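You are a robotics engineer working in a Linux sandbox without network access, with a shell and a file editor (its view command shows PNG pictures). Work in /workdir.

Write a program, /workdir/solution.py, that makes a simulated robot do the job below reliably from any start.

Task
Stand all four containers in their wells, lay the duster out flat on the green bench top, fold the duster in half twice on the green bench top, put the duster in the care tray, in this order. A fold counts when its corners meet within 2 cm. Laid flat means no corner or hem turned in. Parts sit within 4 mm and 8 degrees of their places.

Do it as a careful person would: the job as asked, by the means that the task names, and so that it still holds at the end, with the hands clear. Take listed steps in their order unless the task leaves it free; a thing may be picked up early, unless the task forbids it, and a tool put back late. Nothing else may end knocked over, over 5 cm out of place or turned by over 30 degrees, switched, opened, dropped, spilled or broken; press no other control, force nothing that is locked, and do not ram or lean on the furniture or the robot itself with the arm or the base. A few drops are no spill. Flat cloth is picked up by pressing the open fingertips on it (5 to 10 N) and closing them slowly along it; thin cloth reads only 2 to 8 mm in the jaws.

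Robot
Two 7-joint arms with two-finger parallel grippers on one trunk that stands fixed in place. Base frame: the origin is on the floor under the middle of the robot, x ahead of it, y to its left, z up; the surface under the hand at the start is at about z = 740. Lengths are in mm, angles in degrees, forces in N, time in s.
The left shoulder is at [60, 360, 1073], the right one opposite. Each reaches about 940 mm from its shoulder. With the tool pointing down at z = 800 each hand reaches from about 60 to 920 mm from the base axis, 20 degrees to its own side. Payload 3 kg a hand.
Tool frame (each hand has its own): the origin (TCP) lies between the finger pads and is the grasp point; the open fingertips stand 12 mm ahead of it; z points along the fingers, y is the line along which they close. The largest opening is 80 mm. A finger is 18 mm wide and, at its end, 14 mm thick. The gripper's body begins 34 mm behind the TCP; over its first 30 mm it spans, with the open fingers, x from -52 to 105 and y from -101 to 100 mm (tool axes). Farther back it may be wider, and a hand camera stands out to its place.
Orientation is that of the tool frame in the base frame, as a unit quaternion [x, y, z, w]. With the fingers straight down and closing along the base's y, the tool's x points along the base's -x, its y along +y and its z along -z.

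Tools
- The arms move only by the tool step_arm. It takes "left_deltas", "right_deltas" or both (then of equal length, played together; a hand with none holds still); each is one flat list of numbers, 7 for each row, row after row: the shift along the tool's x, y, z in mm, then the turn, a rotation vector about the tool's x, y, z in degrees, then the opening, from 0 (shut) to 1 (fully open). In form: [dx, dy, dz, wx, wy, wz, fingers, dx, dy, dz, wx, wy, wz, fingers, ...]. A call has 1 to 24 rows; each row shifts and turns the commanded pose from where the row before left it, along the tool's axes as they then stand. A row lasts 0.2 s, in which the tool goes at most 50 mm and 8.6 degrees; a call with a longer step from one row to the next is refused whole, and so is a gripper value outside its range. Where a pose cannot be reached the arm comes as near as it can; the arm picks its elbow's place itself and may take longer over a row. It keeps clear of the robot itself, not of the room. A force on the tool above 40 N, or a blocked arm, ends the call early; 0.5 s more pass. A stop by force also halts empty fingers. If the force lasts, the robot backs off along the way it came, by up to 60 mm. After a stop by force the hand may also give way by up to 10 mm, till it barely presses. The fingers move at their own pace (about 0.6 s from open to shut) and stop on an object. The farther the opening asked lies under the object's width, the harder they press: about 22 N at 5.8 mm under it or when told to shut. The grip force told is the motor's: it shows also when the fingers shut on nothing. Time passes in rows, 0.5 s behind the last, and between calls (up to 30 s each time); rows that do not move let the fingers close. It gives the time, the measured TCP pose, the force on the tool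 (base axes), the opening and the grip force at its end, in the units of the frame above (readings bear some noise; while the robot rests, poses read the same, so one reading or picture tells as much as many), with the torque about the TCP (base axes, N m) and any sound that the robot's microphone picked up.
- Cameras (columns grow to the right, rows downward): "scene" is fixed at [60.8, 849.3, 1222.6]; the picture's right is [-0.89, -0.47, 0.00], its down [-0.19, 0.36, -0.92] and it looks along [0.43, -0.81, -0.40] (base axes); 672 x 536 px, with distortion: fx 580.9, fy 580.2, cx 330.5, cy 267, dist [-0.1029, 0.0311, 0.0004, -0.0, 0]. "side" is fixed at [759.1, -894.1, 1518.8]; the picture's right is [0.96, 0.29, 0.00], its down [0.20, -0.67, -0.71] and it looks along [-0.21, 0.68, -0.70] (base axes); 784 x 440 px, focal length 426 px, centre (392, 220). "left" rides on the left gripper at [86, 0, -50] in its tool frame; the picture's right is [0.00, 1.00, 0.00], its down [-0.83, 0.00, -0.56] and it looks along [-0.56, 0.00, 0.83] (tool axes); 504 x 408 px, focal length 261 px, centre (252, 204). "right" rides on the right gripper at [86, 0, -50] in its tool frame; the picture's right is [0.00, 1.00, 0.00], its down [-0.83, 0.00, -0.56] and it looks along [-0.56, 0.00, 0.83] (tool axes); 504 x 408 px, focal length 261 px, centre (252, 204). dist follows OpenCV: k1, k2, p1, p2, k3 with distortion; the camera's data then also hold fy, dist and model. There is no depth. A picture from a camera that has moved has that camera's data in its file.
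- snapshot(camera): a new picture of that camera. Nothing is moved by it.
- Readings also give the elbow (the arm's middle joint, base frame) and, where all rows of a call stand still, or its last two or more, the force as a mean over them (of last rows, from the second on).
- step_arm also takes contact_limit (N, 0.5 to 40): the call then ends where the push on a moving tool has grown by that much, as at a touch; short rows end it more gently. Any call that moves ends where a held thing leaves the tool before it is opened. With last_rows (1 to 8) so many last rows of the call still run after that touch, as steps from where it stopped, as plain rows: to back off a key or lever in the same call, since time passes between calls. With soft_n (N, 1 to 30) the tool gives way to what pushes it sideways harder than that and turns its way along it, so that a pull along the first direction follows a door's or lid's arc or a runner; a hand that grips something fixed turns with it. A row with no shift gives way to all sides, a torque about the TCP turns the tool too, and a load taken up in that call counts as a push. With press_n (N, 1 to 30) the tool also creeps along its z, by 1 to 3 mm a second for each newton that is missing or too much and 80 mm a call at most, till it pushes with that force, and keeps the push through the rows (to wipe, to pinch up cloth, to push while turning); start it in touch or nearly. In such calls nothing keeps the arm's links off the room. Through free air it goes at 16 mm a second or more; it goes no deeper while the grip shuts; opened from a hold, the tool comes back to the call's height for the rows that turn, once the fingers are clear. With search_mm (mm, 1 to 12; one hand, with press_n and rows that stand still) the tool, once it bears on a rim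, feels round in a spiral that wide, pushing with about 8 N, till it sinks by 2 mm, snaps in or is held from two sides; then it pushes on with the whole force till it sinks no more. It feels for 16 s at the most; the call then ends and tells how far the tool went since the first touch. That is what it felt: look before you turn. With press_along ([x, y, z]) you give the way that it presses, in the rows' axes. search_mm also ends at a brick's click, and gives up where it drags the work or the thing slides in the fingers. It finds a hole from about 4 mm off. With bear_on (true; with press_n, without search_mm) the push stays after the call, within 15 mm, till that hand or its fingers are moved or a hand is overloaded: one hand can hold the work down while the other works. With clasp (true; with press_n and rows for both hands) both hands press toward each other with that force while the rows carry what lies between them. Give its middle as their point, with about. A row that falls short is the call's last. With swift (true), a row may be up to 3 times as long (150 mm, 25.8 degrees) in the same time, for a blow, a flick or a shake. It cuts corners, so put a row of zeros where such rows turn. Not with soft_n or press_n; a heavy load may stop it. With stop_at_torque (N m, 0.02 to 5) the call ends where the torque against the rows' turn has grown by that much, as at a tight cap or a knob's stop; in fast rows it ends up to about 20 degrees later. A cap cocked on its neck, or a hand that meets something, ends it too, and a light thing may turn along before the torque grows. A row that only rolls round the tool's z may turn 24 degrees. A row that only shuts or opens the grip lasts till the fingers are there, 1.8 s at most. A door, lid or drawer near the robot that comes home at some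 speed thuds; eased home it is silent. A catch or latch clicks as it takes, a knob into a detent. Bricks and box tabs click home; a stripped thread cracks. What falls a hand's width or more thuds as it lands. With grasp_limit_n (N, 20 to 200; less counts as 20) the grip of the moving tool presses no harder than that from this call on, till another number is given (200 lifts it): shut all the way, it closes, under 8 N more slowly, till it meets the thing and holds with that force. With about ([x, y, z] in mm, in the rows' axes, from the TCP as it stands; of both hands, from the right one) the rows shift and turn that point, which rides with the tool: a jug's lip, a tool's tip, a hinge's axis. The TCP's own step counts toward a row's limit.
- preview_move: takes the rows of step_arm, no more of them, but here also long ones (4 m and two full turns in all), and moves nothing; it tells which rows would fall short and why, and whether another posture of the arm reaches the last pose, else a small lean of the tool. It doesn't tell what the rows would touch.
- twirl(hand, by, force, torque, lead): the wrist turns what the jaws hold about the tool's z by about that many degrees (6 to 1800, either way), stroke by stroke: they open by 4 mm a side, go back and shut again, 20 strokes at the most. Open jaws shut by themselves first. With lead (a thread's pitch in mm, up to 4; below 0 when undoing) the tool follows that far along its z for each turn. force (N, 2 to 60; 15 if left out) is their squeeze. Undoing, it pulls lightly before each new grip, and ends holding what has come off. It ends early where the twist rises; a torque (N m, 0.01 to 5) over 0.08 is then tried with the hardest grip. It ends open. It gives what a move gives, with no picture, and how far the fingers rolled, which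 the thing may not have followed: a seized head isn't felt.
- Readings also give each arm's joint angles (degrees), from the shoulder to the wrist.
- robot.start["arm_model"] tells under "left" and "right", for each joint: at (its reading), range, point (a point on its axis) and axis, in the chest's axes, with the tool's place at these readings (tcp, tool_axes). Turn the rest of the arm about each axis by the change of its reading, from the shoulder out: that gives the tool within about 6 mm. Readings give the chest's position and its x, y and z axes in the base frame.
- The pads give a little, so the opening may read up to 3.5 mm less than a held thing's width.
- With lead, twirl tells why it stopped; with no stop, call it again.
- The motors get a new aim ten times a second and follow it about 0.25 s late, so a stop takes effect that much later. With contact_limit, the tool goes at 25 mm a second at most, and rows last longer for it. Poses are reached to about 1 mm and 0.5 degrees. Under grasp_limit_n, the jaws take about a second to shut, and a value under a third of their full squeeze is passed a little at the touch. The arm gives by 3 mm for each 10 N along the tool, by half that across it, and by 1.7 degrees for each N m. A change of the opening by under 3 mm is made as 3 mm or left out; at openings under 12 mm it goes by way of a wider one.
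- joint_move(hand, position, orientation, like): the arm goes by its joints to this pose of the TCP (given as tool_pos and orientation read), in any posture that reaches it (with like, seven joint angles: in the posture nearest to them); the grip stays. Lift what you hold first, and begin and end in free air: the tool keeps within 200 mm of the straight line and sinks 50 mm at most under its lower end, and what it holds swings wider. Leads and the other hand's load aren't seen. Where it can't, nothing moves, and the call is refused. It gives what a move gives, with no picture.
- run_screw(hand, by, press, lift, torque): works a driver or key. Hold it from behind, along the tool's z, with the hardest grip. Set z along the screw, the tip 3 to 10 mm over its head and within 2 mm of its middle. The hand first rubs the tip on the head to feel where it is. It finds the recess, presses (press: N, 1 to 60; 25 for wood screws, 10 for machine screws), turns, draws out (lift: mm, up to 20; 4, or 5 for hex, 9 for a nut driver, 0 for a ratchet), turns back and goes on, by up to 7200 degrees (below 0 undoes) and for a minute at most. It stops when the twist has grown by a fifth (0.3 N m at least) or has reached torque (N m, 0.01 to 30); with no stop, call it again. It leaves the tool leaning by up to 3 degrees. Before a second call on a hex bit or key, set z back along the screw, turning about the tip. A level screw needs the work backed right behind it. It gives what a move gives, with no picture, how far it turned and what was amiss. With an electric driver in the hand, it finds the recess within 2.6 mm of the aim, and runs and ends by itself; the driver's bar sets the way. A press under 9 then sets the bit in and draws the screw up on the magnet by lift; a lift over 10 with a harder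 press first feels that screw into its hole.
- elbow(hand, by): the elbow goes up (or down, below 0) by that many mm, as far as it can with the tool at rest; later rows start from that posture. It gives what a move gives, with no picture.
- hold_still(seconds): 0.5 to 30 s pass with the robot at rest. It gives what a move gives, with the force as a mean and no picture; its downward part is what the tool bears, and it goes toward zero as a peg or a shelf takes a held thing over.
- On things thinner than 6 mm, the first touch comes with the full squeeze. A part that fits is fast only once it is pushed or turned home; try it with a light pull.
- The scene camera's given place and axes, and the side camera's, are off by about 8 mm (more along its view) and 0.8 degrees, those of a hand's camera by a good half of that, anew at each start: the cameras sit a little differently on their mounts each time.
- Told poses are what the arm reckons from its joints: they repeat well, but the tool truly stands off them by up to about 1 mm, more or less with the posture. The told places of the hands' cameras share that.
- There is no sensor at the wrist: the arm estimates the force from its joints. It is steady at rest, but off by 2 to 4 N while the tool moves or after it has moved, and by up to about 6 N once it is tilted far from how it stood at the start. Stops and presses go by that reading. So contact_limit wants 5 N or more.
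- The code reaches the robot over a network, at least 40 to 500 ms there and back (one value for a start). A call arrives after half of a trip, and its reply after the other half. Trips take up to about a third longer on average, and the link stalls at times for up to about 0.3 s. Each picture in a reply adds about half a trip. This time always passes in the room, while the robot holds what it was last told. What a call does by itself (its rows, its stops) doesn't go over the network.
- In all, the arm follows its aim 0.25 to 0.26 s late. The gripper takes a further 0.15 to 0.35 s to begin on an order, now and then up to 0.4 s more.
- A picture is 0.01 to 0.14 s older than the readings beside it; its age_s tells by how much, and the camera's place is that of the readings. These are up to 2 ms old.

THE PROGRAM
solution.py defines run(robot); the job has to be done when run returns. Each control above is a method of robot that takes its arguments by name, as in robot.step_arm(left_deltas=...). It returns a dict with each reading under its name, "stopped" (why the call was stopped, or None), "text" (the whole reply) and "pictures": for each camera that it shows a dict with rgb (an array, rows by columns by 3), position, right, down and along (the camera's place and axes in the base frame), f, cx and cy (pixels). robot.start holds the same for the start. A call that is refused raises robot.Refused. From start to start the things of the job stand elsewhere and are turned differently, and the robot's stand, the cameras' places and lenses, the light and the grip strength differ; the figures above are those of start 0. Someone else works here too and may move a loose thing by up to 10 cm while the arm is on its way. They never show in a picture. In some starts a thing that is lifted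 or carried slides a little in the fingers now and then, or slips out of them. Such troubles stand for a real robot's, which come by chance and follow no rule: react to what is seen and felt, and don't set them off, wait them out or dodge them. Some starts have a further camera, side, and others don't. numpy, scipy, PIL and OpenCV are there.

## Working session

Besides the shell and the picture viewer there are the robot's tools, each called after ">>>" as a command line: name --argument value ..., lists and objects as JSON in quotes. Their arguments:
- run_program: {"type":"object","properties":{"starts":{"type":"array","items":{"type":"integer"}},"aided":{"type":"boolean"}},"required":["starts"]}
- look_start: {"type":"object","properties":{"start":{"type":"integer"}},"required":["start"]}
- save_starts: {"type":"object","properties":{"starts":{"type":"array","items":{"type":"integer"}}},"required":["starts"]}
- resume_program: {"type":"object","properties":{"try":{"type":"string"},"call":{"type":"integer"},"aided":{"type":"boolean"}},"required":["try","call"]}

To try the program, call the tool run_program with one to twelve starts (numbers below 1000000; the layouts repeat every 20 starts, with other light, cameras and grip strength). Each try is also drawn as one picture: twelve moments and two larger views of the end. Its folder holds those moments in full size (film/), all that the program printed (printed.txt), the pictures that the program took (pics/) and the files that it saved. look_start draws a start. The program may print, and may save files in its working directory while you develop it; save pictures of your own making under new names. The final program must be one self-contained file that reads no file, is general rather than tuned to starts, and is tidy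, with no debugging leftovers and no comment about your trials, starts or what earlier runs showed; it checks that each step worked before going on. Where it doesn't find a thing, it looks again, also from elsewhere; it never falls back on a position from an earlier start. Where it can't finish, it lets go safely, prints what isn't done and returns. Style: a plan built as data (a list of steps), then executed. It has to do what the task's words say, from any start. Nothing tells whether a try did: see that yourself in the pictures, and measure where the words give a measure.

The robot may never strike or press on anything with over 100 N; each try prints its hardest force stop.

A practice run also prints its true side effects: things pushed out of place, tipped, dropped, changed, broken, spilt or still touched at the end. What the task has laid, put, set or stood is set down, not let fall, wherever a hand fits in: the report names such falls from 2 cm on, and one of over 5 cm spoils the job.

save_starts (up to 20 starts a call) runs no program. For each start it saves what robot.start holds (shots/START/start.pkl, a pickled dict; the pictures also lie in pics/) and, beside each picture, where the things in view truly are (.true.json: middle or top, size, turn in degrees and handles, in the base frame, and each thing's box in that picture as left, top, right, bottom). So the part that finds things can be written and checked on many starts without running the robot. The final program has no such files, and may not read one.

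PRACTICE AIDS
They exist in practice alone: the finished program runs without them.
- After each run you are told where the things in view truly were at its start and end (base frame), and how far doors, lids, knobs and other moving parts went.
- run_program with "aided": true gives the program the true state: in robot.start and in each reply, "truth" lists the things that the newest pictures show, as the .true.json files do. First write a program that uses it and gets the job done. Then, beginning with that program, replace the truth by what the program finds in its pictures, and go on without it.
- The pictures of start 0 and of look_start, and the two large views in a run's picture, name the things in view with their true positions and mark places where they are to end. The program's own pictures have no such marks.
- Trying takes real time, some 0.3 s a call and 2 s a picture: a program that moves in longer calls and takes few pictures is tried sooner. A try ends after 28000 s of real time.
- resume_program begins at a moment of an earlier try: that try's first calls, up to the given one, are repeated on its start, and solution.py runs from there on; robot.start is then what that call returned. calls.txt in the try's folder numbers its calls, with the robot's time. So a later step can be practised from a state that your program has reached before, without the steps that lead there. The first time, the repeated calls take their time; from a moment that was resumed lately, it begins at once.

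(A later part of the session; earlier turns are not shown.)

View /workdir/dev/v.png

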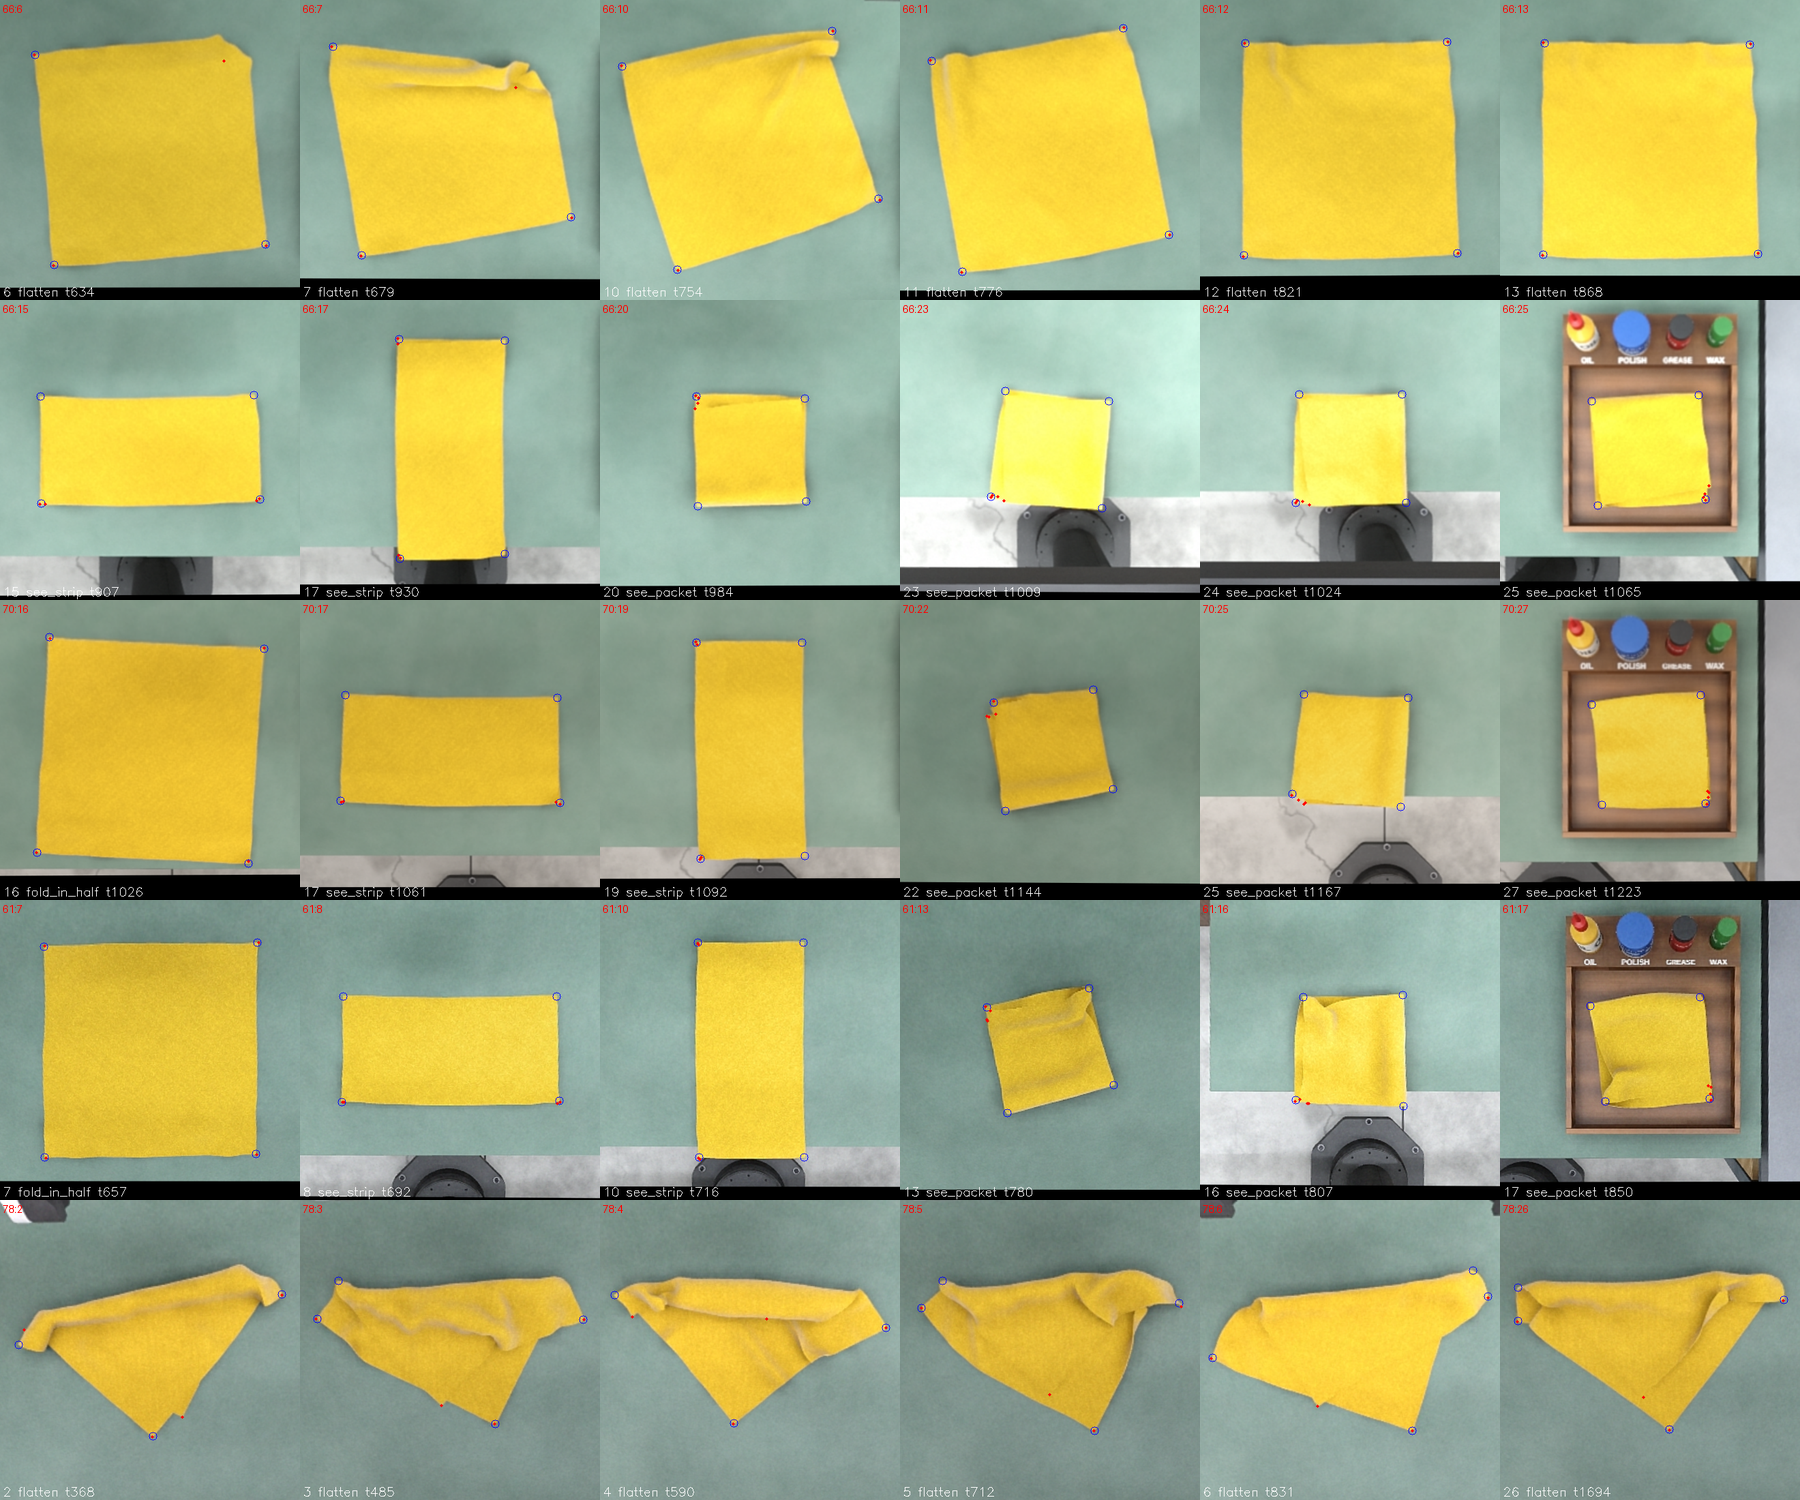

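```bash
cd /workdir; wc -l src/*; cat dev/build.sh; cat src/h_duster.py
```

```text
  154 src/a_head.py
  112 src/b_view.py
  268 src/c_things.py
  207 src/d_cloth.py
  170 src/e_arms.py
  168 src/f_bench.py
  345 src/g_containers.py
  461 src/h_duster.py
   46 src/i_plan.py
 1931 total
#!/bin/bash
# build.sh [final | extra dev code]
cd /workdir; cat src/[a-z]_*.py > solution.py
if [ "$1" != final ]; then cat dev/tail.py >> solution.py; echo "$1" >> solution.py; fi
python3 -m py_compile solution.py && wc -l solution.py
python3 dev/names.py; python3 -c "import solution" && rm -f log.txt


# ---------------------------------------------------------------- laying the duster flat

def pinch_pose(job, hand, spot, ridge):
    z = BENCH_Z + (20 if job.tray.distance(spot) > 0 else 36)
    return leaning(hand, Pose(at(spot, z), attitude(wrap(heading(ridge), -65 * SIDE[hand], 180)), PINCH_OPENING))


def can_pinch(job, spots, sightings=()):
    """Whether the hands reach these pinches nearly upright, on the bench, and close clear of the tray and the containers."""
    obstacles = job.obstacles(sightings)
    for hand, (spot, ridge) in spots.items():
        pose = pinch_pose(job, hand, spot, ridge)
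        fingers = spot + np.outer((-1, 1), across(ridge) * (PINCH_OPENING / 2 + 4))
        if (pose.attitude.apply(-UP)[2] < 0.99 or stretch(hand, pose) < WRIST_FOLDED or SIDE[hand] * spot[1] < -250
                or fingers[:, 0].min() < job.front or fingers[:, 1].max() > job.end
                or min(job.clearance(replace(pose, opening=opening), obstacles) for opening in (0, 32, PINCH_OPENING)) < 8):
            return False
    return True


def pinch(job, spots):
    """Pinch up a ridge of cloth with each hand, hand -> (spot, direction of the ridge), and lift it a little."""
    if not can_pinch(job, spots):
        raise Setback("there is no room to pinch the duster there")
    poses = {hand: pinch_pose(job, hand, *spot) for hand, spot in spots.items()}
    job.travel({hand: leaning(hand, pose.shifted(UP * HOVER)) for hand, pose in poses.items()})
    job.move({hand: [pose.shifted(UP * 15), pose] for hand, pose in poses.items()}, step=30, rest=1)
    job.shut_pressing(spots, 8)
    job.rise(spots, 24, step=8)
    keep_hold(job, spots)


def keep_hold(job, hands):
    if not all(job.holds(hand) for hand in hands):
        raise Setback("the duster is not between the fingers")


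def release(job, hands):
    job.move({hand: [Pose(opening=FULL_OPENING)] for hand in hands}, rest=2, slack=np.inf)
    job.rise(hands, HOVER, step=25)


def abreast(middle, span, z, angle=0, tilt=0, lean=0):
    """Both hands side by side, their cameras outward; tilt swings the fingers ahead, lean toward each other."""
    return {hand: leaning(hand, Pose(at(middle + towards(angle + 90) * SIDE[hand] * span / 2, z),
                                     turn("z", angle) * turn("y", -tilt) * attitude(-90 * SIDE[hand], lean))) for hand in HANDS}


def move_abreast(job, stations, **options):
    job.move({hand: [station[hand] for station in stations] for hand in HANDS}, **options)


def draw(job, span, stops, **options):
    """Carry the duster between the hands through stops (distance from the front edge, height over the bench).

    Close to the robot the fingers point back, which keeps the wrists away from the shoulders.
    """
    move_abreast(job, [abreast(np.array([job.front + inward, job.middle_y(260)]), span, BENCH_Z + height,
                               tilt=np.interp(job.front + inward, (200, 340), (-35, 0))) for inward, height in stops], **options)


def lay(job, way, span, short):
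    """Hang the duster between the hands and draw it over the bench, away from the robot (way 1) or toward it (-1).

    Going away, it is drawn up over the front edge, which wipes out what is turned in.
    The hands stop so far short of where a flat duster's hem is to lie.
    """
    hem = max(30, 335 - job.front) if way < 0 else CLOTH_SIDE + np.interp(job.front, (400, 490), (50, 28))
    first, second = ((hem + 370, 295), (hem + 345, 270)) if way < 0 else ((-35, 295), (-35, 225))
    draw(job, span, [first], step=30, rest=3, slack=40)
    keep_hold(job, HANDS)
    draw(job, span, [second, (hem - way * 140, 70), (hem - way * (short - 26), 42)], step=22, rest=1)
    draw(job, span, [(hem - way * (short - 24), 31), (hem - way * short, 18)], step=6, rest=1)
    job.duster_at = np.array([job.front + hem - way * CLOTH_SIDE / 2, job.middle_y(260)])


def lay_from_hem(job, hem):
    way = np.sign(hem.outward[0])
    pinch(job, hem.pinches)
    span = norm(job.place("left") - job.place("right")) - 3
    job.rise(HANDS, 100)
    lay(job, way, span, 125)
    smooth_off(job, way)


def smooth_off(job, way):
    """Pull the held hem out along the bench, and stroke the pinched ridges flat while letting go."""
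    for force, rows, moving, pull, openings in ((5, 9, (3, 8), 50, (0, 0)), (6, 11, (2, 8), 40, (0, 72))):
        shares = np.interp(range(rows), moving, (0, 1))
        job.play({hand: [replace(job.pose(hand).shifted([way * pull * share, 0, 0]), opening=np.interp(share, (0, 1), openings))
                         for share in shares] for hand in HANDS}, press_n=force)
    release(job, HANDS)


def slide(job, course, grips, z, force):
    """Slide the duster under open fingertips along a course of (x, y, angle); grips: hand -> (offset, yaw) on it."""
    def pose(hand, station):
        offset, yaw = grips[hand]
        return Pose(at(station, z) + turn("z", station[2]).apply(at(offset, 0)), attitude(station[2] + yaw), PINCH_OPENING)

    if min(job.clearance(pose(hand, station), job.obstacles()) for hand in grips for station in course[::4]) < 8:
        raise Setback("there is no room to slide the duster")
    job.travel({hand: leaning(hand, pose(hand, course[0]).shifted(UP * 90)) for hand in grips})
    job.move({hand: [pose(hand, course[0])] for hand in grips}, step=35, rest=1)
    job.play({hand: [pose(hand, station) for station in (*course[:1].repeat(7, 0), *course)] for hand in grips}, press_n=force)
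    job.rise(grips, 90)
    job.duster_at = course[-1, :2]


def straight(start, start_angle, end, end_angle):
    return np.linspace([*start, start_angle], [*end, end_angle], 17)


def turn_duster(job, cloth, by):
    """Slide the duster to the free middle of the bench, and turn it by this angle."""
    side = towards(90 - by / 2)
    for radius in range(120, 90, -5):
        fingers = cloth.middle + np.array([radius * side * sign + across(side) * 34 * way for sign in (1, -1) for way in (1, -1)])
        if cloth.depth(fingers).min() > 4:
            break
    grips = {hand: (SIDE[hand] * side * radius, -by / 2 - SIDE[hand] * 90) for hand in HANDS}
    slide(job, straight(cloth.middle, 0, (max(job.front + 185, 490), job.middle_y(260)), by), grips, BENCH_Z + 22, 5)


def facing(hand, place, pitch, opening=None, yaw=90):
    """The hand with its camera below it, pointing at the other hand (yaw 90) or ahead (yaw 0)."""
    return Pose(np.array(place, float), attitude(-SIDE[hand] * yaw, pitch), opening)


def hanging_pose(job, hand, yaw=90):
    return facing(hand, [min(max(job.front + 120, 570), job.wall - 240), 0, HANGING_Z], 40, yaw=yaw)


def hang_up(job, cloth):
    """Pinch the duster near one of its ends, sparing its corners, and hold it up; gives the hand."""
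    worth = norm(cloth.outline - cloth.middle) + job.chance.normal(0, 20, 2) @ unit(cloth.outline - cloth.middle).T
    for corner in cloth.corners():
        worth -= np.maximum(70 - norm(cloth.outline - cloth.outline[corner]), 0) * 2
    for tip in cloth.outline[np.argsort(-worth)[::6]]:
        for hand, spot in product(HANDS, cloth.tip_pinches(tip)[:3]):
            if can_pinch(job, {hand: spot}):
                job.park(OTHER[hand])
                pinch(job, {hand: spot})
                job.go(hand, Pose(at(job.place(hand), 1000)), hanging_pose(job, hand), step=35, rest=3)
                return hand
    raise Setback("there is no room to pinch the duster")


def silhouette(job, holder):
    """The hanging duster as the free hand's camera has it now, as points in the upright plane that faces that hand."""
    return carve([job.picture(OTHER[holder])], job.place(holder) - UP * 260, (150, 0, 230), 3)


def see_hanging(job, holder):
    """Points that fill the lower end of the hanging duster, as the free hand sees it from three places."""
    keep_hold(job, [holder])
    hand, top = OTHER[holder], job.place(holder)
    job.travel({hand: facing(hand, top + [-30, SIDE[hand] * 260, -290], 70, FULL_OPENING)}, rest=1)
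    views = [job.picture(hand)]
    rough = lowest(carve(views, top - UP * 260, (150, 0, 230), 3))
    if rough[2] > top[2] - 130:
        raise Setback("the duster hangs in a lump")
    for way in (-1, 1):
        job.go(hand, facing(hand, rough + [110 * way, SIDE[hand] * 170, 85], 75, yaw=90 + 15 * way), rest=1, slack=np.inf)
        views.append(job.picture(hand))
    return carve(views, rough + UP * 20, (90, 120, 80), 2)


def take_in_air(job, hand, spot):
    """Come in level from the side and shut the fingers on the hanging duster; tells whether they hold it."""
    before = facing(hand, spot + [0, SIDE[hand] * 110, 0], 90, FULL_OPENING)
    job.go(hand, before)
    job.go(hand, Pose(spot), step=20, rest=1)
    job.go(hand, Pose(opening=0), rest=2)
    if not job.holds(hand):
        job.go(hand, Pose(opening=FULL_OPENING), before)
    return job.holds(hand)


def hand_over(job, holder, shape):
    """Take the lowest tip, which is a corner, with the free hand and let the duster hang from that; gives who holds it."""
    hand, top, tip = OTHER[holder], job.place(holder), lowest(shape)
    if not take_in_air(job, hand, layer(shape[norm(shape - tip) < 45], tip[2] + 17).mean(0)):
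        return holder
    span = max(norm(top - tip) - 40, 180)
    job.move({each: [facing(each, top + [0, SIDE[each] * span / 2, -140], 55)] for each in HANDS}, step=30)
    job.go(holder, Pose(opening=FULL_OPENING), rest=2)
    job.move({holder: [facing(holder, top + [-30, SIDE[holder] * 330, -170], 60)], hand: [hanging_pose(job, hand)]}, step=35, rest=3)
    return hand


def turn_edge_on(job, holder):
    """Turn the hanging duster so that its lowest corner looks narrowest to the free hand."""
    hand, widths = OTHER[holder], {}
    job.travel({hand: facing(hand, job.place(holder) + [-30, SIDE[hand] * 260, -240], 60, FULL_OPENING)})
    for yaw in (70, 42, 14, -14, -42):
        job.go(holder, hanging_pose(job, holder, yaw), rest=4)
        points = silhouette(job, holder)
        widths[yaw] = np.ptp(layer(points, lowest(points)[2] + 50)[:, 0])
    job.go(holder, hanging_pose(job, holder, min(widths, key=widths.get)), rest=5)


def take_hem_beside_tip(job, holder):
    """Take a hem of the hanging duster a hand's width above its lowest corner.

    Gives how far apart the hands are to be for the duster to be taut between them.
    """
    hand = OTHER[holder]
    turn_edge_on(job, holder)
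    for aside in (60, 30, 0):
        shape = see_hanging(job, holder)
        tip = lowest(shape)
        low, high = np.percentile(layer(shape, tip[2] + 90)[:, 0], (0, 100))
        leeway = max((high - low) / 2 - 30, 0)
        spot = np.array([np.clip(tip[0], (low + high) / 2 - leeway, (low + high) / 2 + leeway), tip[1] + SIDE[hand] * aside, tip[2] + 90])
        if take_in_air(job, hand, spot):
            return np.hypot(CLOTH_SIDE, CLOTH_SIDE - norm(spot - tip)) - 36
    raise Setback("no hem of the hanging duster could be taken")


def spread_out(job, cloth):
    """Let the crumpled duster hang from a corner, take it by a hem as well, and lay it out so that a whole hem shows."""
    holder = hang_up(job, cloth)
    for tries in range(8):
        shape = see_hanging(job, holder)
        if tries and job.place(holder)[2] - lowest(shape)[2] > HANGS_FROM_CORNER:
            break
        holder = hand_over(job, holder, shape)
    span = take_hem_beside_tip(job, holder)
    move_abreast(job, [abreast(job.place(holder)[:2], span, 1150)], step=30, rest=2)
    lay(job, 1, span, 60)
    release(job, HANDS)


def polish(job, cloth, in_vain):
    """Lay a duster that is nearly flat anew from its far hem; if that was in vain, turn its worst corner to the front.

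    Tells whether it was laid anew.
    """
    box = cloth.box(0)
    worst, hem = np.argmax([norm(cloth.outline - corner).min() for corner in box.corners]), cloth.hem(*box.corners[1:3])
    if in_vain and worst in (1, 2):
        turn_duster(job, cloth, (-85, 85)[worst - 1])
    elif hem and can_pinch(job, hem.pinches):
        lay_from_hem(job, hem)
        return True
    else:
        turn_duster(job, cloth, -box.angle)
    return False


def use_hem(job, cloth, hems, in_vain):
    """Lay the duster out from a hem that runs across the bench; if there is none or that was in vain, turn another across.

    Tells whether it was laid anew.
    """
    handy = [hem for hem in hems if hem.runs_across and can_pinch(job, hem.pinches)]
    lengthwise = [hem for hem in hems if not hem.runs_across]
    if handy and not (in_vain and lengthwise):
        lay_from_hem(job, handy[0])
        return True
    askew = heading((lengthwise or hems)[0].outward)
    askew = askew if abs(askew) < 105 else wrap(askew, 0, 180)
    turn_duster(job, cloth, -np.sign(askew) * np.clip(abs(askew) - 15, 0, 85))
    return False


def flatten(job):
    """Lay the duster out from a hem until it is a full square; spread it out first wherever no hem shows."""
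    best, idle, laid = 0, 0, False
    for _ in range(15):
        cloth = job.see_duster()
        if cloth.lies_flat():
            return
        share, hems = cloth.area / CLOTH_SIDE ** 2, cloth.hems()
        best, idle = max(best, share), 0 if share > best + 0.05 else idle + 1
        if share > 0.9 and idle < 9:
            laid = polish(job, cloth, laid and idle)
        elif hems and share > 0.5 and idle <= (4 if share > 0.7 else 1):
            laid = use_hem(job, cloth, hems, laid and idle)
        else:
            spread_out(job, cloth)
            best, laid = 0, False
    raise Setback("the duster will not lie flat")


# ---------------------------------------------------------------- folding the duster

def see_strip(job):
    cloth = job.see_duster()
    for box in (cloth.box(0), cloth.box(90)):
        if box.measures(CLOTH_SIDE + 3, CLOTH_SIDE / 2 + 1, 9) and box.stray < 9 and box.blunt < 9 and cloth.is_smooth():
            return box
    raise Unfolded("the duster is not neatly folded in half")


def see_packet(job, z=BENCH_Z + 4):
    cloth = job.see_duster("right", z)
    box = cloth.box(job.packet_angle)
    if not (box.measures(CLOTH_SIDE / 2 + 2, CLOTH_SIDE / 2 + 2, 13) and box.stray < 11 and box.blunt < 14 and cloth.is_smooth()):
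        raise Unfolded("the duster is not neatly folded in four")
    return box


def fold_in_half(job):
    """Lift the duster by its middle line, let both halves hang over the bench's edge, and draw them back onto it."""
    cloth = job.see_duster()
    if not cloth.lies_flat():
        raise Unfolded("the duster no longer lies flat")
    near_right, far_right, far_left, near_left = cloth.box(0).corners
    ends = {"left": (near_left + far_left) / 2, "right": (near_right + far_right) / 2}
    ridge = unit(ends["left"] - ends["right"])
    pinch(job, {hand: (ends[hand] - ridge * SIDE[hand] * 13, ridge) for hand in HANDS})
    span = norm(job.place("left") - job.place("right"))
    job.rise(HANDS, BENCH_Z + 177 - job.place("left")[2])
    draw(job, span, [(-35, 177), (-35, 117)], step=30, rest=1)
    keep_hold(job, HANDS)
    draw(job, span, [(75, 107), (175, 38), (215, 22)], step=25, rest=1)
    job.move({hand: [Pose(opening=36)] for hand in HANDS}, rest=1)
    draw(job, span, [(227, 70)], step=15)
    job.duster_at = np.array([job.front + 140, job.middle_y(260)])
    see_strip(job)


def scoop(job, hands, tip_height):
    """Take the hems that overhang the bench's edge, with one finger under them; hands: hand -> (y, upright attitude)."""
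    tilt = turn("y", -SCOOP_TILT)

    def pose(hand, inward, height, width=FULL_OPENING, opening=FULL_OPENING):
        lower_fingertip = np.array([job.front + inward, hands[hand][0], BENCH_Z + height])
        return Pose(lower_fingertip + tilt.apply([width / 2, 0, FINGERTIP]), tilt * hands[hand][1], opening)

    def above(hand, inward, aside, height, angle):
        y, rotation = hands[hand]
        return Pose(np.array([job.front + inward, y + SIDE[hand] * aside, BENCH_Z + height]), turn("y", -angle) * rotation, FULL_OPENING)

    job.travel({hand: above(hand, 60, 93, 160, 0) for hand in hands})
    for hand in hands:
        job.change_posture(hand, above(hand, 120, 33, 150, 10), ELBOW_AHEAD_JOINTS)
    job.move({hand: [above(hand, 55, 0, 110, 15), above(hand, 10, 0, 75, 20), pose(hand, -35, 50), pose(hand, -35, -19)]
              for hand in hands}, step=30, rest=1)
    job.move({hand: [pose(hand, -17, -19), pose(hand, -3, 2), pose(hand, 1, tip_height)] for hand in hands}, step=6, rest=1)
    for _ in range(3):
        width, rows = min(job.width(hand) for hand in hands), np.arange(11)
        closing = list(zip(np.interp(rows, (1, 9), (width, 3)), np.interp(rows, (-1, 7), (width, 0))))
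        if not job.play({hand: [pose(hand, 1, tip_height, *widths) for widths in closing] for hand in hands}):
            break
    keep_hold(job, hands)


def line_up_strip(job):
    """Turn the strip to point away from the robot, its open side to the left and its near end over the edge."""
    for _ in range(5):
        box, y = see_strip(job), job.middle_y(190)
        overhang = job.front - box.corners[[0, 3], 0].mean()
        if abs(box.angle) < 2.5 and abs(overhang - STRIP_OVERHANG) < 3 and abs(box.middle[1] - y) < 30:
            return box
        grips = {hand: (SIDE[hand] * np.array([110, 52]), -180 * (hand == "left")) for hand in HANDS}
        goal = np.array([job.front + box.lengths.mean() / 2 - STRIP_OVERHANG, y])
        slide(job, straight(box.middle, box.angle, goal, 0), grips, BENCH_Z + 19, 5)
    raise Setback("the folded duster could not be lined up")


def fold_again(job):
    """Take the strip's near end with both hands, carry it over, and lay it on the far end."""
    near_right, far_right, far_left, near_left = line_up_strip(job).corners
    y, span = (near_left[1] + near_right[1]) / 2, 134

    def stations(*stops):
        return [abreast(np.array([job.front + inward, y]), span, BENCH_Z + height, tilt=tilt, lean=8) for inward, height, tilt in stops]

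    scoop(job, {hand: (y + SIDE[hand] * span / 2, attitude(-90 * SIDE[hand], 8)) for hand in HANDS}, 7)
    move_abreast(job, stations((10, 75, 15), (55, 110, 10), (135, 120, 0), (166, 110, 0), (196, 92, 0)), step=20, rest=1)
    keep_hold(job, HANDS)

    seen = {hand: Cloth(job.picture(hand), BENCH_Z + 3) for hand in HANDS}
    corners = {hand: cloth.farthest(cloth.outline @ [1, SIDE[hand]] - 1000 * (cloth.outline[:, 0] < job.place(hand)[0] + 30))
               for hand, cloth in seen.items()}
    hem = corners["left"] - corners["right"]
    angle = heading(hem) - 90
    if abs(norm(hem) - CLOTH_SIDE / 2) > 20 or abs(angle) > 15 or seen["left"].notch(corners["left"]) > 4:
        raise Unfolded("the duster's far end does not lie straight")
    middle = (corners["left"] + corners["right"]) / 2 + [0, 3]

    def before_hem(short, height, opening=0):
        poses = abreast(middle - towards(angle) * short, span, BENCH_Z + height, angle, lean=8)
        return {hand: replace(pose, opening=opening) for hand, pose in poses.items()}

    move_abreast(job, [before_hem(64, 75), before_hem(42, 48), before_hem(34, 30)], step=15, rest=1)
    move_abreast(job, [before_hem(34, 30, 16)], rest=2)
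    move_abreast(job, [before_hem(14, 30, 44), before_hem(-11, 32, 44), before_hem(-15, 60, 44)], step=9)      # strokes the hem over
    job.rise(HANDS, 60, step=20)
    move_abreast(job, [abreast(np.array([job.front + 160, y]), 320, BENCH_Z + 160, lean=8)])
    job.park("left")
    job.duster_at, job.packet_angle = middle - [CLOTH_SIDE / 4, 0], 0
    see_packet(job)


def line_up_packet(job):
    """Turn the folded duster so that the side with all four hems overhangs the bench's edge.

    It is steered round a bend with its loose corners ahead, so that the top layer is drawn taut rather than pushed back.
    """
    for _ in range(5):
        box = see_packet(job)
        overhang = job.front - box.corners[[2, 3], 0].mean()
        if abs(box.angle - 90) < 5 and abs(overhang - PACKET_OVERHANG) < 3.5 and abs(box.middle[1] - job.middle_y(220, 90)) < 45:
            return box
        angles = np.linspace(box.angle, 90, 17)
        bend = box.middle + 70 * (towards(angles - 25).T - towards(box.angle - 25))
        goal = job.front + box.widths.mean() / 2 - PACKET_OVERHANG, job.middle_y(220, np.clip(bend[-1, 1], 70, 110))
        course = np.vstack([np.c_[bend, angles], straight(bend[-1], 90, goal, 90)[2::2]])
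        slide(job, course, {"right": (np.zeros(2), -90)}, BENCH_Z + 24, 4)
        job.packet_angle = 90
    raise Setback("the folded duster could not be lined up")


def way_to_tray(job, y, offset):
    """Poses that draw the folded duster from the bench's edge over the tray's rim and down to its bed.

    The hand holds it so far from its middle; close to the robot the fingers point back, which keeps the arm off the trunk.
    """
    def pose(xy, height, angle, tilt=SCOOP_TILT):
        back = np.interp(xy[0], (370, 430), (14, 0)) * (angle > 62)
        return Pose(at(xy, BENCH_Z + height), turn("y", back) * turn("z", angle) * turn("y", -tilt) * attitude(90))

    def over_tray(sideways, height, tilt=SCOOP_TILT):
        return pose(job.tray.spot(TRAY_BED + [-offset, sideways]), height, job.tray.angle + 83, tilt)

    return [pose([job.front, y], 60, 0), pose([job.front + 25, y - 40], 85, 25), pose([job.front + 85, y - 115], 95, 60),
            pose([job.front + 130, y - 190], 95, 85), over_tray(160, 95), over_tray(0, 85), over_tray(-40, 60), over_tray(-55, 38, 15)]


def lay_in_tray(job):
    """Take the folded duster by its hems, near its loose corners, and draw it into the tray."""
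    job.park("left")
    job.see_tray()
    if job.tray.distance(see_packet(job).middle) > 0:
        offset = 30
        y = line_up_packet(job).corners[[2, 3], 1].mean() + offset
        scoop(job, {"right": (y, attitude(90))}, 10)
        job.go("right", *way_to_tray(job, y, offset), step=20, rest=1)
        keep_hold(job, ["right"])
        job.go("right", Pose(opening=56), rest=2)
        job.rise(["right"], 100, step=20)
        job.see_tray()
        job.duster_at = job.tray.spot(TRAY_BED)
    box = see_packet(job, TRAY_FLOOR + 4)
    if abs(job.tray.local(box.corners) - TRAY_BED).max() > TRAY_BED_HALF:
        raise Unfolded("the duster does not lie within the tray")


def withdraw(job):
    view = job.see_tray()
    astray = [container.name for container in CONTAINERS if not stands_in_well(job, view, container)]
    for hand in HANDS:
        job.park(hand)
    if astray:
        raise Setback("not seen in the wells: " + ", ".join(astray))
```

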